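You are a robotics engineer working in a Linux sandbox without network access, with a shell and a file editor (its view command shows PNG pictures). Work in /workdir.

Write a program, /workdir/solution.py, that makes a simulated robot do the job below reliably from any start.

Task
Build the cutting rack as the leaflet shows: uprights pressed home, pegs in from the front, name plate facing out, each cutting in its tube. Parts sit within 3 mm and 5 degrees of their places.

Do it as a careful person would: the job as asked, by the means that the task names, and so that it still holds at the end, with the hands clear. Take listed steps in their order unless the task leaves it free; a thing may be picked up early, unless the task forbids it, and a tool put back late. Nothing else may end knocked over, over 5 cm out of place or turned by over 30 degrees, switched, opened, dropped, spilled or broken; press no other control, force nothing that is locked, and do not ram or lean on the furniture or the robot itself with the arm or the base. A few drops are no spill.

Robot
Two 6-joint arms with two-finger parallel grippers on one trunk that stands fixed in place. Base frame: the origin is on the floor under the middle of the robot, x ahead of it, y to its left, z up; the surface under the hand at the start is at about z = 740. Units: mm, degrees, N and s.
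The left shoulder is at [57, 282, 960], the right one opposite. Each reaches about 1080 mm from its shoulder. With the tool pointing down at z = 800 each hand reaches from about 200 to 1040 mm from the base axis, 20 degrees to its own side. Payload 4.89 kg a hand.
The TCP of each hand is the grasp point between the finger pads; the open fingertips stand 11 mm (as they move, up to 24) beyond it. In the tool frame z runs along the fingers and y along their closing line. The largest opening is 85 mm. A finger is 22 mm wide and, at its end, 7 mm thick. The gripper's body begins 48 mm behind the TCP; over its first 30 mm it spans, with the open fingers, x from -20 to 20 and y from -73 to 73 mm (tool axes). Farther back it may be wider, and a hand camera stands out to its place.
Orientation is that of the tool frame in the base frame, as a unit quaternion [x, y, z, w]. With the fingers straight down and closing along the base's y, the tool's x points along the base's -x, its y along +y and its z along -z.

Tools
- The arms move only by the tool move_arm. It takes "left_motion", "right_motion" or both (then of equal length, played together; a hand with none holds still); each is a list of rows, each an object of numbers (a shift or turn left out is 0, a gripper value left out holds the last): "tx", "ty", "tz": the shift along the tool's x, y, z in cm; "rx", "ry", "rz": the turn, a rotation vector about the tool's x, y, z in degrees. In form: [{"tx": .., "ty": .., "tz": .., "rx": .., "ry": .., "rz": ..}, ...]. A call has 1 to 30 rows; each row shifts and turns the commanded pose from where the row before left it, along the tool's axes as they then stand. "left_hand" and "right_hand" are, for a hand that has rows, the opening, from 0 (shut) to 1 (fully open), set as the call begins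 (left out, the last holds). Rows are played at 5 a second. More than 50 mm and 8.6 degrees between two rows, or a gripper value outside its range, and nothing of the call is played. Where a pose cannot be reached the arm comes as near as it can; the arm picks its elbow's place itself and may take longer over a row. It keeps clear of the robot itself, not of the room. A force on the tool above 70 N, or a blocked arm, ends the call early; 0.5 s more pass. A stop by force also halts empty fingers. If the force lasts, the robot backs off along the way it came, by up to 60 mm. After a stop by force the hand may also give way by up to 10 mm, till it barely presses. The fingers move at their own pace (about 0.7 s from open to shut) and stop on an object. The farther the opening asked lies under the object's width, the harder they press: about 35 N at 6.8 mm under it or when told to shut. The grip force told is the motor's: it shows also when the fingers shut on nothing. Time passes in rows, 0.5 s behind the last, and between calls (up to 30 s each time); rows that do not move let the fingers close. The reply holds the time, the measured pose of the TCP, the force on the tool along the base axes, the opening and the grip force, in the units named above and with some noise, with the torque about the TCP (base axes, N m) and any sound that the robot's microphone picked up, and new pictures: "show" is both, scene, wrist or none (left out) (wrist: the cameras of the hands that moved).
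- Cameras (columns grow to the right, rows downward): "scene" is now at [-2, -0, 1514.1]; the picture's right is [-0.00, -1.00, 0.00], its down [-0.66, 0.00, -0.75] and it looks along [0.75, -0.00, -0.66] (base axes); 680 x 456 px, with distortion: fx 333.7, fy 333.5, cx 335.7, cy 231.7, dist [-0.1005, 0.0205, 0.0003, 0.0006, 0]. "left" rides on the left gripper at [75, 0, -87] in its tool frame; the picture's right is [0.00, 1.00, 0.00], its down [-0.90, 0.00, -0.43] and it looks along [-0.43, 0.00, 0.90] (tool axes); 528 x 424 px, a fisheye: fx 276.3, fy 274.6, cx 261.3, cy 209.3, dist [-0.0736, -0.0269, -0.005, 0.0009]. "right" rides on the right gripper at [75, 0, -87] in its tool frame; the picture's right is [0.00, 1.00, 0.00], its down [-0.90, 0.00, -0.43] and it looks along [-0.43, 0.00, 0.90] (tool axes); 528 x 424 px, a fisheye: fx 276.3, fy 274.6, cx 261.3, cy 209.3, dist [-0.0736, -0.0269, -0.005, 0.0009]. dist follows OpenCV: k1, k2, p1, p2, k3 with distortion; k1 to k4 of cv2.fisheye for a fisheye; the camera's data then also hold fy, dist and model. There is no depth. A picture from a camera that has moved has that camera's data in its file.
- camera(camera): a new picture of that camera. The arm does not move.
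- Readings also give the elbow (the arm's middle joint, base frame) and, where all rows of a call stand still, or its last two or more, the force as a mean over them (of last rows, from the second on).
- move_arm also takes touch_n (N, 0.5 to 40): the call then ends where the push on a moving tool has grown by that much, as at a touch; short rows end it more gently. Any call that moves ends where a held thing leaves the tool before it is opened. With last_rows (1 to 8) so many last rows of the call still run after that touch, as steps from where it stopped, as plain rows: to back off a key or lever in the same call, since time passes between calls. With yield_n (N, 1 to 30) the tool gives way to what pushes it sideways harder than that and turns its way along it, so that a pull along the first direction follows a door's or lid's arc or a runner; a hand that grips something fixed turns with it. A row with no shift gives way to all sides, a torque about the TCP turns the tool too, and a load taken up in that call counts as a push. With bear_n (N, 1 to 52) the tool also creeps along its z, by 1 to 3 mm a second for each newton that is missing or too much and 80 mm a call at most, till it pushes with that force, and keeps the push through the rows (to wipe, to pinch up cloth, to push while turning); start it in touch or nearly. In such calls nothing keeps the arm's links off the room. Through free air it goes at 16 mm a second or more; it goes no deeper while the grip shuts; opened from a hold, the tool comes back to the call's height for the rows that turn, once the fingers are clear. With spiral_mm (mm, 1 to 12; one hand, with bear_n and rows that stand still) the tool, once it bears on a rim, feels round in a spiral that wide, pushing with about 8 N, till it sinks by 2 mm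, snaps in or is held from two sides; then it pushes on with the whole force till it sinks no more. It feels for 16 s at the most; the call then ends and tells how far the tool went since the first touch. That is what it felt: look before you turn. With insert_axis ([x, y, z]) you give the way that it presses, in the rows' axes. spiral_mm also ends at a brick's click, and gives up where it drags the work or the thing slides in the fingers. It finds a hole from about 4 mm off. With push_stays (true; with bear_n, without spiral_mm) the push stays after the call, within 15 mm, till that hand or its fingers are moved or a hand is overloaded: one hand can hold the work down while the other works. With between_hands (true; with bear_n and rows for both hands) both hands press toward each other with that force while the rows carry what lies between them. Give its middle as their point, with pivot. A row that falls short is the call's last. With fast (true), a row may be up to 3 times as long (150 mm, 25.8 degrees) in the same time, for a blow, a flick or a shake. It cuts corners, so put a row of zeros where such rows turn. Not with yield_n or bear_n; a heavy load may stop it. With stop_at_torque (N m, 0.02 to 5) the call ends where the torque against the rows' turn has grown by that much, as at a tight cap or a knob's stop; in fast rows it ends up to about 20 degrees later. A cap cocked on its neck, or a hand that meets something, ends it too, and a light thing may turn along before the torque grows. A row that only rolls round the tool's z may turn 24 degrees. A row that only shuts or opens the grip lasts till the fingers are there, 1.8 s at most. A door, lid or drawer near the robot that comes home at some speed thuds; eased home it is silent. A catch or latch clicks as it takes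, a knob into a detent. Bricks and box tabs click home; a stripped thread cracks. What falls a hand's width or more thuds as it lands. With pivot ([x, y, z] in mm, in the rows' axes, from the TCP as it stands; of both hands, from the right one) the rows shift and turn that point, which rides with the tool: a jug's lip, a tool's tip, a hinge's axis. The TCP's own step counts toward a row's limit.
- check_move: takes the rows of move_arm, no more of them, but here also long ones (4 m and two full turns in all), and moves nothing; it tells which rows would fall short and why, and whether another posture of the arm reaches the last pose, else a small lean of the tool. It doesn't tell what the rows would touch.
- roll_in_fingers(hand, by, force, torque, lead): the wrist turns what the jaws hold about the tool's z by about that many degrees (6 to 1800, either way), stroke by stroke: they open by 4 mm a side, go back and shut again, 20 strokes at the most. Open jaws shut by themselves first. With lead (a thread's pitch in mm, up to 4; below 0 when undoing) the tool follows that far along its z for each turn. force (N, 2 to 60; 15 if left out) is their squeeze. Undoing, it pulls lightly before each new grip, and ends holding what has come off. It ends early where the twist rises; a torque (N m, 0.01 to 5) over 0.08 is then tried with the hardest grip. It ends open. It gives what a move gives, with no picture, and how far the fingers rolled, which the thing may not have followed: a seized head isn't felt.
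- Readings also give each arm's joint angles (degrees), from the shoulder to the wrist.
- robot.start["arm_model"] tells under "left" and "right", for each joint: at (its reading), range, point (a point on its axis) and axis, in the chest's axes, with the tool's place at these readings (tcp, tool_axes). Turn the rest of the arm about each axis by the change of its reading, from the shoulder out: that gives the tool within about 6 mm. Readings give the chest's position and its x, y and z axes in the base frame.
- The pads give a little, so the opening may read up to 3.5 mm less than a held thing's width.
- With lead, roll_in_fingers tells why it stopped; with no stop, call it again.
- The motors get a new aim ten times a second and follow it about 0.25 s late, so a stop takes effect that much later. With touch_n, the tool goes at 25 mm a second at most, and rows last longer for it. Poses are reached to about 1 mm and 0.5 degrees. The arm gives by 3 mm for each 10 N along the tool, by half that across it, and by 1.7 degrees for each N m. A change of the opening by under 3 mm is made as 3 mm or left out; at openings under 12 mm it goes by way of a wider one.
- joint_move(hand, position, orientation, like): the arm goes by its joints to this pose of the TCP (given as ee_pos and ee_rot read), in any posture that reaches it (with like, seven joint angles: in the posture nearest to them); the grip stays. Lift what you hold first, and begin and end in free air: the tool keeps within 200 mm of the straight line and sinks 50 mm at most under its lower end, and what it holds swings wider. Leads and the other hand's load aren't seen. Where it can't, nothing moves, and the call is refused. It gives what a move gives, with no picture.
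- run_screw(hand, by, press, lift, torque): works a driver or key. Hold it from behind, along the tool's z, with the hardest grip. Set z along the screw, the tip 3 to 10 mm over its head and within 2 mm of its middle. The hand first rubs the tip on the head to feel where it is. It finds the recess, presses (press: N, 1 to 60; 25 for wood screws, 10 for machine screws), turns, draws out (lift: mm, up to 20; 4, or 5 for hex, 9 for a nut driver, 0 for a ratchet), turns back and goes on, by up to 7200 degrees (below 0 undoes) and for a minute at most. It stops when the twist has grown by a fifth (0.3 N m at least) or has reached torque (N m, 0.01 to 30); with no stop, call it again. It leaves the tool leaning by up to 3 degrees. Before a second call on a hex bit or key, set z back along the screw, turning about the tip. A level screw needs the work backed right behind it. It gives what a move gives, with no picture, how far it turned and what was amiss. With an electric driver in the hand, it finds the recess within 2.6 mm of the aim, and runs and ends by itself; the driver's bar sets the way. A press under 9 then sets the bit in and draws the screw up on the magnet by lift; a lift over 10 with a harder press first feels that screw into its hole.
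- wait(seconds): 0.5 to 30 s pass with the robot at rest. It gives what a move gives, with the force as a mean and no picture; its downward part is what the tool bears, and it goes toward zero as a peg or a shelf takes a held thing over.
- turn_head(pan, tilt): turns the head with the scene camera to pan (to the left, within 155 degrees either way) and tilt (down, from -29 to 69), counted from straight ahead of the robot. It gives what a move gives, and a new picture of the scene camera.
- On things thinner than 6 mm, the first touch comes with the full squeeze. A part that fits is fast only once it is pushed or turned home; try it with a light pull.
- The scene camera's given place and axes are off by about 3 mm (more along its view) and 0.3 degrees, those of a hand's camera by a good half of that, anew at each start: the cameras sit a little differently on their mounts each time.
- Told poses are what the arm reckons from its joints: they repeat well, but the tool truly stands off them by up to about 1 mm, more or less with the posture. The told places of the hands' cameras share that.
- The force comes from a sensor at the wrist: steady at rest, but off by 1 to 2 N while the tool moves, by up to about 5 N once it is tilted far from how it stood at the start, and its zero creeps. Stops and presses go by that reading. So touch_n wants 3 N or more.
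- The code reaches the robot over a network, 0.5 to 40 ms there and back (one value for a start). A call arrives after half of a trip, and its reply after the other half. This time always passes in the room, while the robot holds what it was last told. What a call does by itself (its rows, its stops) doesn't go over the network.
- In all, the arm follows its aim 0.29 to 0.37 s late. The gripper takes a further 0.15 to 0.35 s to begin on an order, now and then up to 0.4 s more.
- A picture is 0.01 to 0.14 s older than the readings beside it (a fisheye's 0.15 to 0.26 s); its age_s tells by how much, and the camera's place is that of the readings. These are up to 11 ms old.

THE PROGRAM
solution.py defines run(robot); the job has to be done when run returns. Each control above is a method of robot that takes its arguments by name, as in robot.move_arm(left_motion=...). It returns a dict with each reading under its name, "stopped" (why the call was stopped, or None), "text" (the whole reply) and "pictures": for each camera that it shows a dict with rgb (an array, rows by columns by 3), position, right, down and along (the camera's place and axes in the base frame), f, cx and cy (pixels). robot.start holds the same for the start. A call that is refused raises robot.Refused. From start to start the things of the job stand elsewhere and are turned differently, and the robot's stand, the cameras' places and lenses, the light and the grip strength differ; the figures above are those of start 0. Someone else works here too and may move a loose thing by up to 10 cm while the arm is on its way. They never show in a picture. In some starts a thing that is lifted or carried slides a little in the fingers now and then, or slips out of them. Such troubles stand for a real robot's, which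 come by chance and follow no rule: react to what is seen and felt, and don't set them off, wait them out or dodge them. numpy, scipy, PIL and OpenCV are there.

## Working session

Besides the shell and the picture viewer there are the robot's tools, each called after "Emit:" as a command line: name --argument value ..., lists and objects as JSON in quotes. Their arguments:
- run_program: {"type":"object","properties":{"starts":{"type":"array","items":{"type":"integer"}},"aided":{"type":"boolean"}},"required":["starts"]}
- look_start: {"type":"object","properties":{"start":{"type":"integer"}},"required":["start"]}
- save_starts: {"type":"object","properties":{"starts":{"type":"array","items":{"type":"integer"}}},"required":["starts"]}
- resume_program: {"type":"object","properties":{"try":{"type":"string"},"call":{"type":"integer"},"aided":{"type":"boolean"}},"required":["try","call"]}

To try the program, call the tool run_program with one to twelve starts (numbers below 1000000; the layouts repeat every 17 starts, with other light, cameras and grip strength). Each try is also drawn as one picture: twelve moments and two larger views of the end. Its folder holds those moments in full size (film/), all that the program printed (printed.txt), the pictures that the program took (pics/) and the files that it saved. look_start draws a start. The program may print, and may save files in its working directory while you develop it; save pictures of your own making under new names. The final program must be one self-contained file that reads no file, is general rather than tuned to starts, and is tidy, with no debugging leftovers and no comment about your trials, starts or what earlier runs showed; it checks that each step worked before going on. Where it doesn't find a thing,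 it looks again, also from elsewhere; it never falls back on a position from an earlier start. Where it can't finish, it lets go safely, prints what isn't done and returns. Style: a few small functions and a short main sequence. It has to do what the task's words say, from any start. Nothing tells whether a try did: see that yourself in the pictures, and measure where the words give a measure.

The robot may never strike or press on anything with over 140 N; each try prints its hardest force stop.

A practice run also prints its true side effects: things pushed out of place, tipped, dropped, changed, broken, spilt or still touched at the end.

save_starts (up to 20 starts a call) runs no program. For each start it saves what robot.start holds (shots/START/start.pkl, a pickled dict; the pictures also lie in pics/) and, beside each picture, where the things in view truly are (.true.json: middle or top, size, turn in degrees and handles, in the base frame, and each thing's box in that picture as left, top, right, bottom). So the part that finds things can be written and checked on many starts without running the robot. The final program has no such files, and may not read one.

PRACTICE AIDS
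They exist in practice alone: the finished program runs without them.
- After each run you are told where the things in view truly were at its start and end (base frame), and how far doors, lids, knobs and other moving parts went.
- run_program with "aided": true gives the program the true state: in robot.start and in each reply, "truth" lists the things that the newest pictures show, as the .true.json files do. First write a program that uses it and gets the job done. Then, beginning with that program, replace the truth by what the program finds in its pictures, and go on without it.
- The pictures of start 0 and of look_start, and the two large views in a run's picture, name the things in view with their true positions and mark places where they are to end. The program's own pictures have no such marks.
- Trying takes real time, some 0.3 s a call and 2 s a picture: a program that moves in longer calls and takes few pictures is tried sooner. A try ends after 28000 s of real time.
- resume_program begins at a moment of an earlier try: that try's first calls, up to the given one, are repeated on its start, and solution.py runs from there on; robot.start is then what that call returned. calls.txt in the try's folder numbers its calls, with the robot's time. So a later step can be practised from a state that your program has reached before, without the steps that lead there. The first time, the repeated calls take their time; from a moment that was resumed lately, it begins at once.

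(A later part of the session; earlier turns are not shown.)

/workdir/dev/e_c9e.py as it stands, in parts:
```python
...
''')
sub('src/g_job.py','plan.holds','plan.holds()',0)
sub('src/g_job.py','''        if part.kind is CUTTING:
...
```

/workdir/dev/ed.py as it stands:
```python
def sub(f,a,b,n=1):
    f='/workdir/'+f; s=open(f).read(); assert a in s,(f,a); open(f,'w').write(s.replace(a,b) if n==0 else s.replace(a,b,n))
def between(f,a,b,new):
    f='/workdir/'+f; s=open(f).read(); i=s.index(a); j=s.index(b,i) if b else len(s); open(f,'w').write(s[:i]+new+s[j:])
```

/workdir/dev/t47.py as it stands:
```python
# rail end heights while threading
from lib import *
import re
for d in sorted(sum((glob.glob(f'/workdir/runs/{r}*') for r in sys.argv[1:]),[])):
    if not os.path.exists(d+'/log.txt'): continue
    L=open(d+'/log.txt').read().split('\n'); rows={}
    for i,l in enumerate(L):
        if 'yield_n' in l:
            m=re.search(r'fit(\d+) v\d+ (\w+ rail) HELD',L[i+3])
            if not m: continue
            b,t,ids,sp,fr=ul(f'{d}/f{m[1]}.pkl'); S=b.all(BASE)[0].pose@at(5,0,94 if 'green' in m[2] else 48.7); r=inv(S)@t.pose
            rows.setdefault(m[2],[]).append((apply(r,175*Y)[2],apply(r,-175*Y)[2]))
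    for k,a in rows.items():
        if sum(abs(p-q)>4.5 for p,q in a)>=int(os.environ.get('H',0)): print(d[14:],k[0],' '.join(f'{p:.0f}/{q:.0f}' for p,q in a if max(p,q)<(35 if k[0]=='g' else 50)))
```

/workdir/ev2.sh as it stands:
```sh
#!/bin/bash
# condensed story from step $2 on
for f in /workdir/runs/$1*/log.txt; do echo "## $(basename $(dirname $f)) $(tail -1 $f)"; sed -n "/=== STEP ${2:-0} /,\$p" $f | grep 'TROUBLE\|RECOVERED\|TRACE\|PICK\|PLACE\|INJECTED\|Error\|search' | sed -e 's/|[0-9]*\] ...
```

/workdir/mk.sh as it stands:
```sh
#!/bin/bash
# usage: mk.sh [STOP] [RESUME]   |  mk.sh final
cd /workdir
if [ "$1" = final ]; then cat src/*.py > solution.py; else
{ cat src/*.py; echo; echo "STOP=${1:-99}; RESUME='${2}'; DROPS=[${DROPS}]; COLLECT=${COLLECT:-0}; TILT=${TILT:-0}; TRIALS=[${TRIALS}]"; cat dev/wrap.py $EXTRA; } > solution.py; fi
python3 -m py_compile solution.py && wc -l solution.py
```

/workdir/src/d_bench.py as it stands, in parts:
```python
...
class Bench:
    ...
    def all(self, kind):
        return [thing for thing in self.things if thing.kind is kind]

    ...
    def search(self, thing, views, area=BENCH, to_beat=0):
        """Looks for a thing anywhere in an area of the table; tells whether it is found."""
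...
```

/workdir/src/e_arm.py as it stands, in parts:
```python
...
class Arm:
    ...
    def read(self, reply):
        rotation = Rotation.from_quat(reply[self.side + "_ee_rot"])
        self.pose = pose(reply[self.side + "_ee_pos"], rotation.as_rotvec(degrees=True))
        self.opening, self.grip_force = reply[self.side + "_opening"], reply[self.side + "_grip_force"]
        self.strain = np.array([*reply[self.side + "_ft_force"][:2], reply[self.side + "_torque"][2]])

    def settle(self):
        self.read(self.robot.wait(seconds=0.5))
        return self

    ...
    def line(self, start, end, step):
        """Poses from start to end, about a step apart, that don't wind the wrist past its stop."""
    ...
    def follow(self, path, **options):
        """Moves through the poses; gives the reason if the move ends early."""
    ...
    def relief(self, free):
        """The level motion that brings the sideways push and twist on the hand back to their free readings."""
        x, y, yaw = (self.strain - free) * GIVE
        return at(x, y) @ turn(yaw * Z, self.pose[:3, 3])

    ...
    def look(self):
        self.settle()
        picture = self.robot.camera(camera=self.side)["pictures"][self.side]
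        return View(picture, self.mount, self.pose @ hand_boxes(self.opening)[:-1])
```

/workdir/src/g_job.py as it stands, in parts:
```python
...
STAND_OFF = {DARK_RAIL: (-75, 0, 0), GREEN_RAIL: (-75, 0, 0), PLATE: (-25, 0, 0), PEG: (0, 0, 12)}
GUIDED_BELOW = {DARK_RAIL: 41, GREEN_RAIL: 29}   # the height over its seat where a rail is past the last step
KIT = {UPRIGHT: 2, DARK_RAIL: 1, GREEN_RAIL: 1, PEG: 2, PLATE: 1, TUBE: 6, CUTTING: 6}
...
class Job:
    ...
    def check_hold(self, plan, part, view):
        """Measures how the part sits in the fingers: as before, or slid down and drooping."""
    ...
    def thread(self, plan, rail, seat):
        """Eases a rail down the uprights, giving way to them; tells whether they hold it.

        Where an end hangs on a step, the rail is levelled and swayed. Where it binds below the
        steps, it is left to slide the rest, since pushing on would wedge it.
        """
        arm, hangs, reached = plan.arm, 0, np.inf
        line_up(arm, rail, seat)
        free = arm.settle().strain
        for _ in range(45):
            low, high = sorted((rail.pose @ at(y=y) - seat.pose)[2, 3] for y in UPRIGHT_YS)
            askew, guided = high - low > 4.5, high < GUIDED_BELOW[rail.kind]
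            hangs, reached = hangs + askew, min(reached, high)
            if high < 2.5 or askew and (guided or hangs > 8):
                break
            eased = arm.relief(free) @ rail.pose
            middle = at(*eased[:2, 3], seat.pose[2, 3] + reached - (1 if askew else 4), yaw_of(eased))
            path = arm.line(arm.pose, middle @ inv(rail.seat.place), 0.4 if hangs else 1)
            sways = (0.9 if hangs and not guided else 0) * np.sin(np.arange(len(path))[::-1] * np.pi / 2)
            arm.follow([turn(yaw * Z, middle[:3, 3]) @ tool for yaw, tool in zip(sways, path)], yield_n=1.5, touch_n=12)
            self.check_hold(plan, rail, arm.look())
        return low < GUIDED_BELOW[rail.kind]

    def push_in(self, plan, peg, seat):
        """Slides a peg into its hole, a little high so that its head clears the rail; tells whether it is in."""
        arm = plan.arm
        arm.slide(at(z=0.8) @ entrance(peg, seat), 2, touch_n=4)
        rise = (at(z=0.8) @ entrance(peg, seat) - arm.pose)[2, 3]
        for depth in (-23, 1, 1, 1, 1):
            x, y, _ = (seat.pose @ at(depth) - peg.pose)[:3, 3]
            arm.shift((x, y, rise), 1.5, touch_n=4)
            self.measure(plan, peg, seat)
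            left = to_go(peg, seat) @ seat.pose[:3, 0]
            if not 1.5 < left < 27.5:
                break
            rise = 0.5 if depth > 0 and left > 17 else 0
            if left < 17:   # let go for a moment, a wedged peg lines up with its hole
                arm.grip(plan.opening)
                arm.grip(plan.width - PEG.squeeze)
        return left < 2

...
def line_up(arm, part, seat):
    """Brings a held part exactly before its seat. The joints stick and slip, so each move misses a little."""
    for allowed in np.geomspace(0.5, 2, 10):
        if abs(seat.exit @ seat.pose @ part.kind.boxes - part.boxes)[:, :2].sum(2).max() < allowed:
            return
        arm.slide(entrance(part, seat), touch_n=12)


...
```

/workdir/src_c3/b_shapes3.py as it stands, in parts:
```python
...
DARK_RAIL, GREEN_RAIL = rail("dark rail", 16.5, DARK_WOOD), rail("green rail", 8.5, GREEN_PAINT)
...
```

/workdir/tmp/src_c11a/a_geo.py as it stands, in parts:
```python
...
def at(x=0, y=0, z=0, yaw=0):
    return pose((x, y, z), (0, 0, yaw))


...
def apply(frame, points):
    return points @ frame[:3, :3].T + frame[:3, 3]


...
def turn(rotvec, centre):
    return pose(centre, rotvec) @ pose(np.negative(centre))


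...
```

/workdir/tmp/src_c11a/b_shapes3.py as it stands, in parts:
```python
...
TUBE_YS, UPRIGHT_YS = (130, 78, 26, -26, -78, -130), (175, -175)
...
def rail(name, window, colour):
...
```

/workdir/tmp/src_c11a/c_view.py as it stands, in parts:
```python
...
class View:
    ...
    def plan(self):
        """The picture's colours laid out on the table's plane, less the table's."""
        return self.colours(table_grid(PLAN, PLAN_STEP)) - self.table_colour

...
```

View /workdir/tmp/a.png

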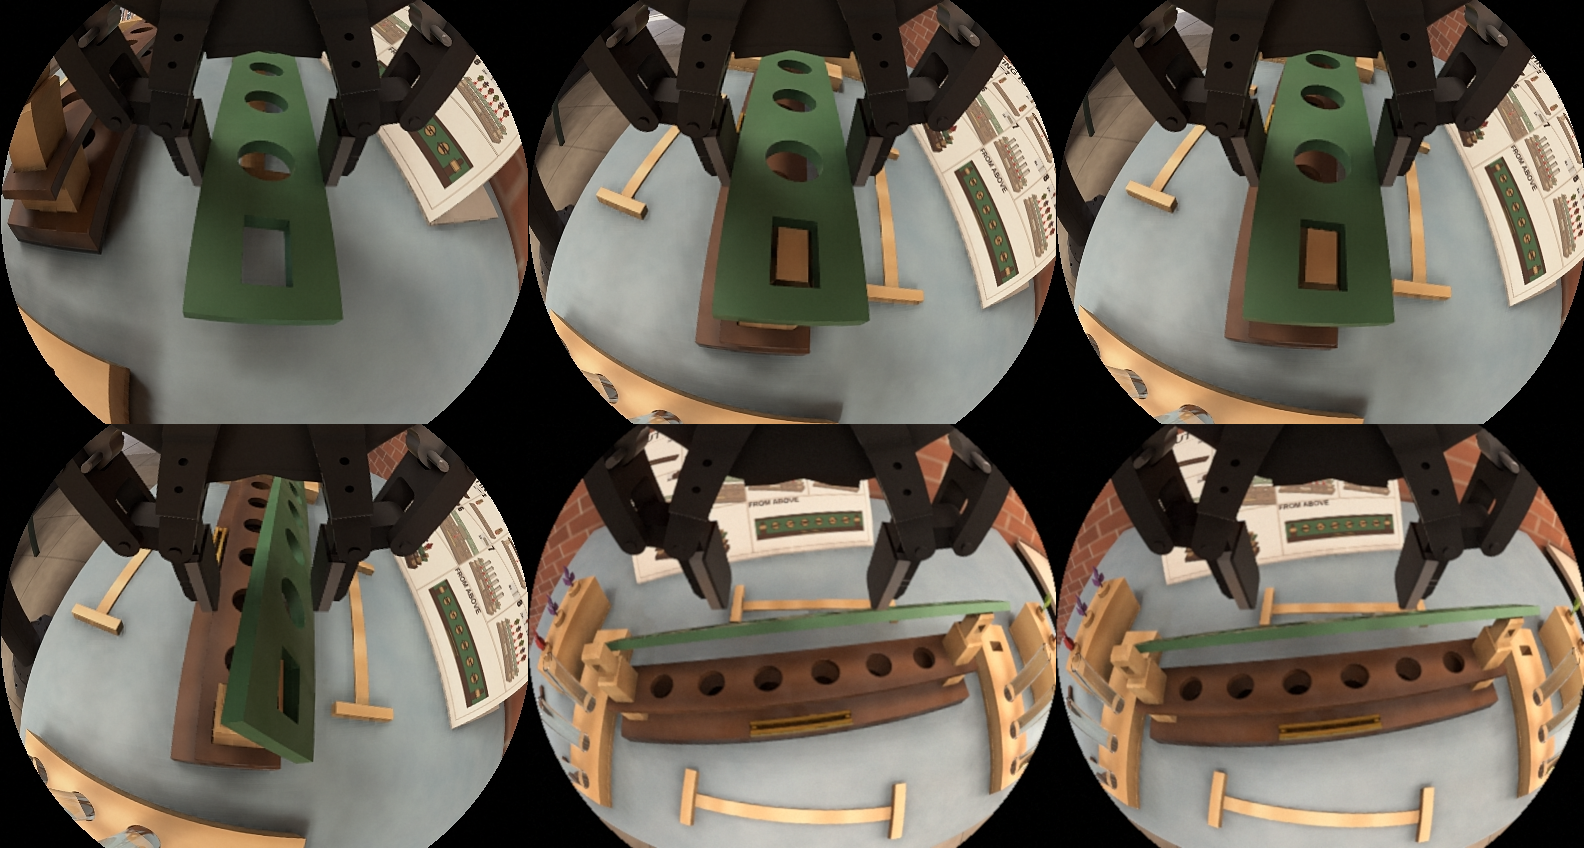

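```bash
cd /workdir/dev && python3 - <<'E'
from ed import *
between('src/g_job.py','''        arm, hangs, reached = plan.arm, 0, np.inf''','''    def push_in''','''        arm, hangs, reached, step = plan.arm, 0, np.inf, LAST_STEP[rail.kind]
        line_up(arm, rail, seat)
        free = arm.settle().strain
        for _ in range(45):
            xs, ys, heights = apply(inv(seat.pose) @ arm.relief(free) @ rail.pose, np.outer(UPRIGHT_YS, Y)).T
            askew, guided = np.ptp(heights) > 4.5, heights < step - 3.5
            hangs, reached = hangs + askew, min(reached, heights.max())
            if reached < 2.5 or askew and (guided.all() or hangs > 8):
                break
            xs[heights > step] = 0     # an end that is still free is aimed at its upright anew
            yaw = np.degrees((xs[1] - xs[0]) / np.ptp(ys))
            middle = seat.pose @ at(xs.mean(), ys.mean(), reached - (1 if askew else 4), yaw)
            path = arm.line(arm.pose, middle @ inv(rail.seat.place), 0.4 if hangs else 1)
            sways = (0.9 if hangs and not guided.all() else 0) * np.sin(np.arange(len(path))[::-1] * np.pi / 2)
            arm.follow([turn(by * Z, middle[:3, 3]) @ tool for by, tool in zip(sways, path)], yield_n=1.5, touch_n=12)
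            self.check_hold(plan, rail, arm.look())
        return guided.any()

''')
sub('src/g_job.py','''GUIDED_BELOW = {DARK_RAIL: 41, GREEN_RAIL: 29}   # the height over its seat where a rail is past the last step''','''LAST_STEP = {DARK_RAIL: 44.5, GREEN_RAIL: 32.5}   # the height over its seat where a rail meets the last chamfer''')
E
cd ..; for s in 248:3 263:3; do sed -n "/=== STEP ${s#*:} /,/=== STEP 4/p" runs/064_start${s%:*}/log.txt | cut -c1-130 | grep -v ' at [0-9]' | awk '!/HELD/ || ++seen[$3]==2' | head -22; echo; done; ./ev2.sh 064_start251 13 | head -30
```

```text
[214|306] === STEP 3 green rail (resume call 214) real 416
[217|310] PICK green rail  [978.3  15.1 752. ] right cost 17.9 w 52 o 66 at [ -3.1 -80.8  18.4] z [0.19, 0.34, -0.92] yaw 95 spare
[219|315]   r grip 66.0 -> 66.3 0.0 F [0.9, -0.3, 0.6] 
[223|321]   r move touch_n=6 err [-0.5 -0.8  0.2] -0.14yaw F [1.0, -0.3, 0.7] T0.07 66.3 
[227|325]   r grip 44.0 -> 52.4 24.7 F [1.2, -0.2, 0.5] 
[228|327]   r move touch_n=25 err [ 0.2 -0.8  0. ] -0.02yaw F [0.7, -0.2, -0.8] T0.04 52.4 
[230|328]   fit145 v230 green rail HELD sup 0.97 d 0.0 0.2 -0.4 / -0.06 6.20 -0.23
[231|330]   r move touch_n=4 err [0.  0.7 1. ] -0.14yaw F [1.1, -0.2, 1.0] T-0.01 52.4 
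[231|330] TROUBLE in pick : the green rail does not come up with the hand
[231|330] RECOVER green rail
[232|332]   r grip 66.0 -> 65.6 0.1 F [0.7, 0.1, 0.8] 
[234|341]   r move err [-3.2  2.2 -1.7] -0.34yaw F [0.5, -0.2, -0.5] T-0.02 65.6 
[237|347]   fit149 v237 green rail sup 0.26 d 0.0 -0.0 0.0 / 0.00 0.00 -0.00
[237|347]   fit150 v237 green rail sup 0.27 d 0.0 -0.0 0.0 / 0.00 0.00 -0.00
[254|377]   r move err [ 1.1 -2.5 -3.8] 0.34yaw F [0.2, 0.0, -0.1] T-0.01 65.6 
[257|384]   TRACE green rail True [979.   15.8 756. ] up [-0.0, 0.0, 1.0]
[257|384] RECOVERED None 979.0 15.8 752.0 / 0.00 0.00 0.50
[260|396] PICK green rail  [979.   15.8 752. ] left cost 17.7 w 52 o 59 at [-2.3 56.3 18.4] z [0.14, -0.5, -0.86] yaw 85 spare 4
[262|400]   l grip 59.0 -> 59.2 0.2 F [0.2, 0.5, 0.4] 
[266|406]   l move touch_n=6 err [-0.  1. -0.] 0.43yaw F [-0.1, 0.3, 0.2] T0.03 59.2 
[270|410]   l grip 44.0 -> 52.4 24.2 F [-0.2, 0.6, 0.1] 
[271|412]   l move touch_n=25 err [-0.2  0.4  0.1] -0.01yaw F [-0.4, 0.3, -0.9] T0.02 52.4 

[203|302] === STEP 3 green rail (resume call 203) real 376
[206|305] PICK green rail  [972.5  -9.  752. ] right cost 17.7 w 52 o 66 at [ -3.1 -80.8  18.4] z [0.16, 0.36, -0.92] yaw 99 spare
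[208|308]   r grip 66.0 -> 66.4 0.1 F [-0.5, 0.9, 0.7] 
[212|315]   r move touch_n=6 err [ 0.5  0.1 -0.8] 0.16yaw F [0.1, 0.9, 0.7] T-0.01 66.4 
[216|318]   r grip 44.0 -> 52.4 28.5 F [-0.7, 0.6, 0.5] 
[217|320]   !! stopped in row 6 (right hand): the held thing left the tool; the commanded pose is now the measured one | []
[217|320]   r move touch_n=25 err [ -0.1  -0.3 -10.4] -0.00yaw F [-0.5, 0.5, 0.3] T-0.05 42.0 stopped in row 6 (
[219|321] TROUBLE in check_hold : the green rail is not in the fingers
[219|321] RECOVER green rail
[220|322]   r grip 66.0 -> 66.0 0.0 F [-0.3, 0.6, 0.3] 
[224|330]   fit126 v224 green rail sup 0.34 d 0.0 -0.0 0.0 / 0.00 0.00 -0.00
[224|330]   fit127 v224 green rail sup 0.36 d 0.0 -0.0 0.0 / 0.00 0.00 -0.00
[244|367]   TRACE green rail True [976.8  -8.4 756. ] up [-0.0, -0.0, 1.0]
[244|367] RECOVERED None 976.8 -8.4 752.0 / -0.00 0.00 6.79
[247|380] PICK green rail  [976.8  -8.4 752. ] right cost 25.7 w 52 o 66 at [  -3.1 -132.8   18.4] z [0.15, 0.36, -0.92] yaw 101 s
[249|384]   r grip 66.0 -> 66.0 0.2 F [-0.6, 0.5, 0.1] 
[253|390]   r move touch_n=6 err [0.3 0.4 0.6] -0.17yaw F [-0.1, 0.8, 0.0] T-0.02 66.0 
[257|394]   r grip 44.0 -> 52.4 25.4 F [-0.7, 0.6, 0.3] 
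[258|396]   r move touch_n=25 err [ 0.   0.1 -0.5] -0.01yaw F [0.3, 1.2, -0.2] T-0.02 52.4 
[260|397]   fit150 v260 green rail HELD sup 0.97 d 0.1 -0.1 -0.9 / -0.01 3.71 0.41
[260|397] PLACE green rail [871. -14. 834.]
[263|402]   fit153 v263 green rail HELD sup 0.97 d -0.0 0.1 0.0 / -0.01 0.01 -0.10

## 064_start251 [832|1277] END real 1360
[557 PICK cutting pothos [ 880.3 -361.8 815. ] right cost 9.1 w 28 z [0.27, 0.39, -0.88]
[570 PLACE cutting [847.7 137.3 867.6]
[586 PICK cutting coleus [866.3 368.9 815. ] left cost 7.2 w 28 z [0.25, -0.26, -0.93]
[607 TROUBLE in check_hold : the cutting is not in the fingers
[619 RECOVERED cutting block 865.8 368.8 815.0 / 0.01 -0.06 23.95
[619 PICK cutting coleus [865.8 368.8 815. ] left cost 7.2 w 28 z [0.25, -0.26, -0.93]
[632 PLACE cutting [ 833. -122.1 867.8]
[646 PICK cutting inch plant [920.6 393.5 815. ] left cost 5.8 w 28 z [0.17, -0.17, -0.97]
[659 PLACE cutting [837.6 -69.9 867.8]
[670 PICK cutting pothos [ 996.7 -391.4 815. ] right cost 11.2 w 28 z [0.2, 0.43, -0.88]
[684 PLACE cutting [845.2 86.2 867.7]
[696 PICK cutting pothos [844. 85.7 867.7] left cost 3.5 w 28 z [0.03, -0.24, -0.97]
[711 PLACE cutting [840.3 -18.5 867.7]
[733 PICK cutting coleus [ 938.2 -375.7 815. ] right cost 4.3 w 28 z [0.1, 0.22, -0.97]
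[746 PLACE cutting [841.6 33.4 867.7]
[758 PICK cutting inch plant [975.9 418. 815. ] left cost 4.6 w 28 z [0.13, -0.2, -0.97]
[776 TROUBLE in pick : the cutting is not between the fingers
[781 RECOVERED cutting block 975.8 417.7 815.0 / 0.03 -0.04 23.81
[781 PICK cutting inch plant [975.8 417.7 815. ] left cost 5.0 w 28 z [0.14, -0.2, -0.97]
[798 TROUBLE in pick : the cutting is not between the fingers
[803 RECOVERED cutting block 975.5 417.3 815.0 / 0.04 -0.09 23.83
[803 PICK cutting inch plant [975.5 417.3 815. ] left cost 6.1 w 28 z [0.1, -0.1, -0.99]
[816 PLACE cutting [844.7 85.8 867.7]
```

```bash
cd /workdir && python3 - <<'E'
import glob,re
for f in sorted(glob.glob('runs/06[04]*/log.txt')+glob.glob('runs/05[57]*/log.txt')):
    t=open(f).read(); out=[]
    for seg in t.split('] PICK ')[1:]:
        if not seg.startswith('cutting'): continue
        g=re.search(r'([lr]) grip (2[0-9.]+) -> ([\d.]+) ([\d.]+)',seg)
        if not g: continue
        tr=re.search(r'TROUBLE in \w+ : the cutting (.*)',seg)
        out.append(f"{g[1]}{'' if g[2]=='26.3' else '('+g[2]+')'}{g[3]}/{g[4]}"+('!'+tr[1].split()[2] if tr else ''))
    print(f[5:-8].replace('start',''),' '.join(out))
E
```

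```text
055_213 r26.8/0.8 l26.8/1.0 l26.0/0.1 r26.5/1.0 l26.5/0.0 r26.5/0.7 l26.5/1.0
055_214 r26.5/0.3 l26.9/1.1 r26.9/0.8 r26.9/1.0 l26.9/0.0 l26.9/0.2!between l26.5/1.2 l26.9/0.4
055_215 l26.0/0.6 r26.4/1.1 l26.4/0.8 r26.4/0.3 r26.8/0.6 l26.8/0.7 r26.8/0.3
055_216 
055_217 r27.3/0.4 l26.7/0.3 l26.0/1.1 r26.4/1.2 l26.4/0.2 r26.4/0.7 l26.7/1.4
055_218 r26.4/1.5 r26.7/0.2 l26.4/0.4 l26.7/0.3 r26.7/0.1!between r26.7/0.3 l26.7/0.6
055_219 r26.3/0.4 r26.9/0.6 l27.2/0.4 l26.3/0.2 r26.9/1.3 l26.3/0.3
055_220 l26.9/0.7 r26.9/0.5 r26.0/0.7 l26.0/0.3 r26.5/0.8 l26.5/1.3
055_225 l26.2/1.0 r26.9/0.8 l26.2/0.6 l26.9/0.6 r26.9/0.8 l27.2/0.7
055_229 
057_216 r26.4/0.9 l26.4/0.8 l26.4/0.6 r26.4/0.7 r26.8/1.0 l26.8/1.1
057_221 r25.9/0.9 l26.7/0.6 r26.5/0.3 r26.7/0.8 l26.5/0.7 l26.5/0.1 l26.7/1.3 l27.3/0.8
057_222 r26.3/0.4 r26.9/1.5 r26.9/0.5 l26.3/1.0 l26.9/0.9 l26.9/0.4
057_223 
057_224 r26.4/1.5 l26.1/0.3 l26.4/0.8 r26.4/0.0 r26.7/0.5 l26.4/0.4
057_226 l26.0/0.5 r26.8/0.4 l26.5/0.1 l26.5/0.3 r26.5/1.0 l26.8/0.5
057_227 l26.9/0.8 r26.9/0.5 r26.0/0.8 l26.0/0.9 l26.5/1.1 l26.9/0.2
057_228 l26.4/1.1 r26.4/1.1 r26.8/0.1 l26.4/0.6 l26.4/0.2 l26.8/1.1
057_230 r26.4/0.8 l26.4/0.7 l26.4/0.6 r26.7/0.9 l26.7/1.0 r26.7/0.2 l27.1/0.6
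057_231 r26.4/0.8 l26.4/1.0 r26.4/1.1 r26.7/1.2 l26.7/1.8 r27.3/0.6 l26.7/0.4 l26.4/0.9
057_232 l26.9/0.0 r26.9/1.0 l25.9/0.5 r26.2/0.8 r26.2/0.3 l26.2/0.8 r26.2/0.9
057_246 l26.7/0.3 r27.3/0.5 l26.4/0.2 r26.4/0.8 r26.4/1.2 r26.7/0.9 l26.7/1.0
060_234 r26.3/0.1 l26.3/0.1 l26.3/0.7 r26.6/1.0 l26.6/0.7 r26.6/0.2 l26.3/1.3
060_240 l26.0/0.4 r26.0/0.3 l26.4/1.5 r26.4/0.9 r26.8/0.8 l26.4/0.9
060_244 l27.2/0.1 r27.2/0.7 r26.4/0.4 l26.4/0.9 l26.8/1.0 l26.8/0.4
064_245 l26.4/0.7 r26.9/1.0 r26.9/0.5 l26.4/0.7 l26.9/1.2 l26.9/0.4
064_247 r26.4/0.7 l26.4/0.3 l26.4/0.5 r26.7/1.0 r26.7/0.6 l26.7/1.1
064_248 r26.5/0.6 l26.5/0.3 r26.5/1.1 r26.9/0.2 l26.9/0.3 r26.5/1.5 l26.9/0.4 l26.5/1.2
064_249 l26.4/0.2 r26.4/1.0 l26.4/0.2 r26.7/0.3 r27.3/0.9 l26.7/0.4 r26.4/0.5
064_250 r26.6/0.8 l26.6/0.8!in l26.6/0.5 l26.3/0.6 r25.9/1.2 r26.3/0.5 l26.3/0.8
064_251 r26.4/0.8 l26.4/0.7!in l26.4/0.7 l26.4/0.3 r26.9/1.3 l26.9/0.4 r26.9/0.7 l26.9/0.1!between l26.9/0.1!between l(25.9)25.9/1.0
064_252 r26.4/1.7 r26.4/0.4 l26.0/0.2 l26.4/0.0 r26.9/0.3 l26.9/0.6
064_253 r27.0/0.5 r27.0/0.8 l25.8/0.6 l26.2/0.2 r26.2/0.9 l26.2/0.5
064_254 l26.5/0.8 r26.5/1.0 r26.7/0.3 l26.7/0.4 r26.7/0.5 l26.7/1.0
064_257 
064_261 l26.7/0.5 r26.7/0.8!in r26.7/0.4 r26.1/0.3 l26.1/0.3 l26.4/0.9 l26.4/0.6 l26.7/0.8
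064_263 l26.4/0.8 r26.4/0.8 l26.4/0.6 r26.4/0.1 r26.8/0.3 r26.4/0.8 l26.8/0.5
```

```bash
cd /workdir && export OMP_NUM_THREADS=1 && cd dev && python3 - <<'E'
from lib import *
# sanity of the end-wise target
r=at(1,0.5,20,0.7); xs,ys,h=apply(r,np.outer(UPRIGHT_YS,Y)).T
print(xs,ys,h,np.degrees((xs[1]-xs[0])/np.ptp(ys)))
E
cd .. && grep -n GUIDED src/*.py; ./mk.sh 4 /workdir/runs/064_start257/ck3.pkl
```

```text
[-1.14  3.14] [ 175.49 -174.49] [20. 20.] 0.7000348300045229
1559 solution.py
```

Emit:
resume_program --try "064_start257" --call 224

```text
start 257: the program ran to its end; ended at 388 s after 66 calls; force stops 0; side effects: none; picture: runs/065_start257/film.png
truly, at the start (base frame, mm): rack base middle [852.0, 7.0, 756.0], turned -83.0 degrees; locking peg middle [698.0, 351.0, 749.0], turned -116.0 degrees; locking peg middle [806.0, 465.0, 749.0], turned -60.0 degrees; dark rail middle [728.0, 11.0, 756.0], turned -95.0 degrees; green rail middle [992.0, -19.0, 756.0], turned -89.0 degrees; rooting tube middle [708.0, 263.0, 808.0], turned -90.0 degrees; pothos cutting middle [809.0, -419.0, 812.0], turned -83.0 degrees; rooting tube middle [763.0, 264.0, 808.0], turned -90.0 degrees; inch plant cutting middle [979.0, 358.0, 812.0], turned -92.0 degrees; rooting tube middle [818.0, 264.0, 808.0], turned -90.0 degrees; coleus cutting middle [859.0, 362.0, 812.0], turned -92.0 degrees; rooting tube middle [716.0, -268.0, 808.0], turned -92.0 degrees; pothos cutting middle [928.0, -404.0, 812.0], turned -83.0 degrees; rooting tube middle [771.0, -270.0, 808.0], turned -92.0 degrees; inch plant cutting middle [919.0, 360.0, 812.0], turned -92.0 degrees; rooting tube middle [826.0, -272.0, 808.0], turned -92.0 degrees
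truly, at the end (base frame, mm): rack base middle [852.0, 7.0, 756.0], turned -83.0 degrees; locking peg middle [698.0, 351.0, 749.0], turned -116.0 degrees; locking peg middle [806.0, 465.0, 749.0], turned -60.0 degrees; dark rail middle [856.0, 7.0, 793.0], turned -83.0 degrees; green rail middle [857.0, 7.0, 838.0], turned -83.0 degrees; rooting tube middle [708.0, 263.0, 808.0], turned -90.0 degrees; rooting tube middle [763.0, 264.0, 808.0], turned -90.0 degrees; inch plant cutting middle [979.0, 358.0, 812.0], turned -92.0 degrees; rooting tube middle [818.0, 264.0, 808.0], turned -90.0 degrees; coleus cutting middle [859.0, 362.0, 812.0], turned -92.0 degrees; rooting tube middle [716.0, -268.0, 808.0], turned -92.0 degrees; pothos cutting middle [928.0, -404.0, 812.0], turned -83.0 degrees; rooting tube middle [771.0, -270.0, 808.0], turned -92.0 degrees; inch plant cutting middle [919.0, 360.0, 812.0], turned -92.0 degrees; rooting tube middle [826.0, -272.0, 808.0], turned -92.0 degrees; name plate middle [700.0, -397.0, 767.0], turned -84.0 degrees
```

```bash
cd /workdir/dev && sed -i "s/rows.setdefault(m\[2\],\[\]).append((apply(r,175\*Y)\[2\],apply(r,-175\*Y)\[2\]))/rows.setdefault(m[2],[]).append((apply(r,175*Y)[2],apply(r,-175*Y)[2],apply(r,175*Y)[0],apply(r,-175*Y)[0]))/; s/for p,q in a/for p,q,u,w in a/g; s/f'{p:.0f}\/{q:.0f}'/f'{p:.0f}\/{q:.0f}'+(f'({u:.1f},{w:.1f})' if os.environ.get('X') and min(p,q)>(22 if k[0]=='g' else 35) else '')/; s/<(35 if/<(38 if/" t47.py && X=1 python3 t47.py 065
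```

```text
065_start257 g 35/35(-1.4,-0.6) 32/32(2.0,0.0) 28/28(1.8,-0.2) 24/24(2.2,0.1) 19/21 17/17 13/13 9/9 5/6 1/1
```

```bash
cd /workdir && cat mk.sh && ./mk.sh final && wc -l solution.py && awk 'length>120' solution.py | wc -l && python3 -m pyflakes solution.py; python3 -c "import ast;ast.parse(open('/workdir/solution.py').read())"
```

```text
#!/bin/bash
# usage: mk.sh [STOP] [RESUME]   |  mk.sh final
cd /workdir
if [ "$1" = final ]; then cat src/*.py > solution.py; else
{ cat src/*.py; echo; echo "STOP=${1:-99}; RESUME='${2}'; DROPS=[${DROPS}]; COLLECT=${COLLECT:-0}; TILT=${TILT:-0}; TRIALS=[${TRIALS}]"; cat dev/wrap.py $EXTRA; } > solution.py; fi
python3 -m py_compile solution.py && wc -l solution.py
1427 solution.py
1427 solution.py
0
python3.13: No module named pyflakes
```

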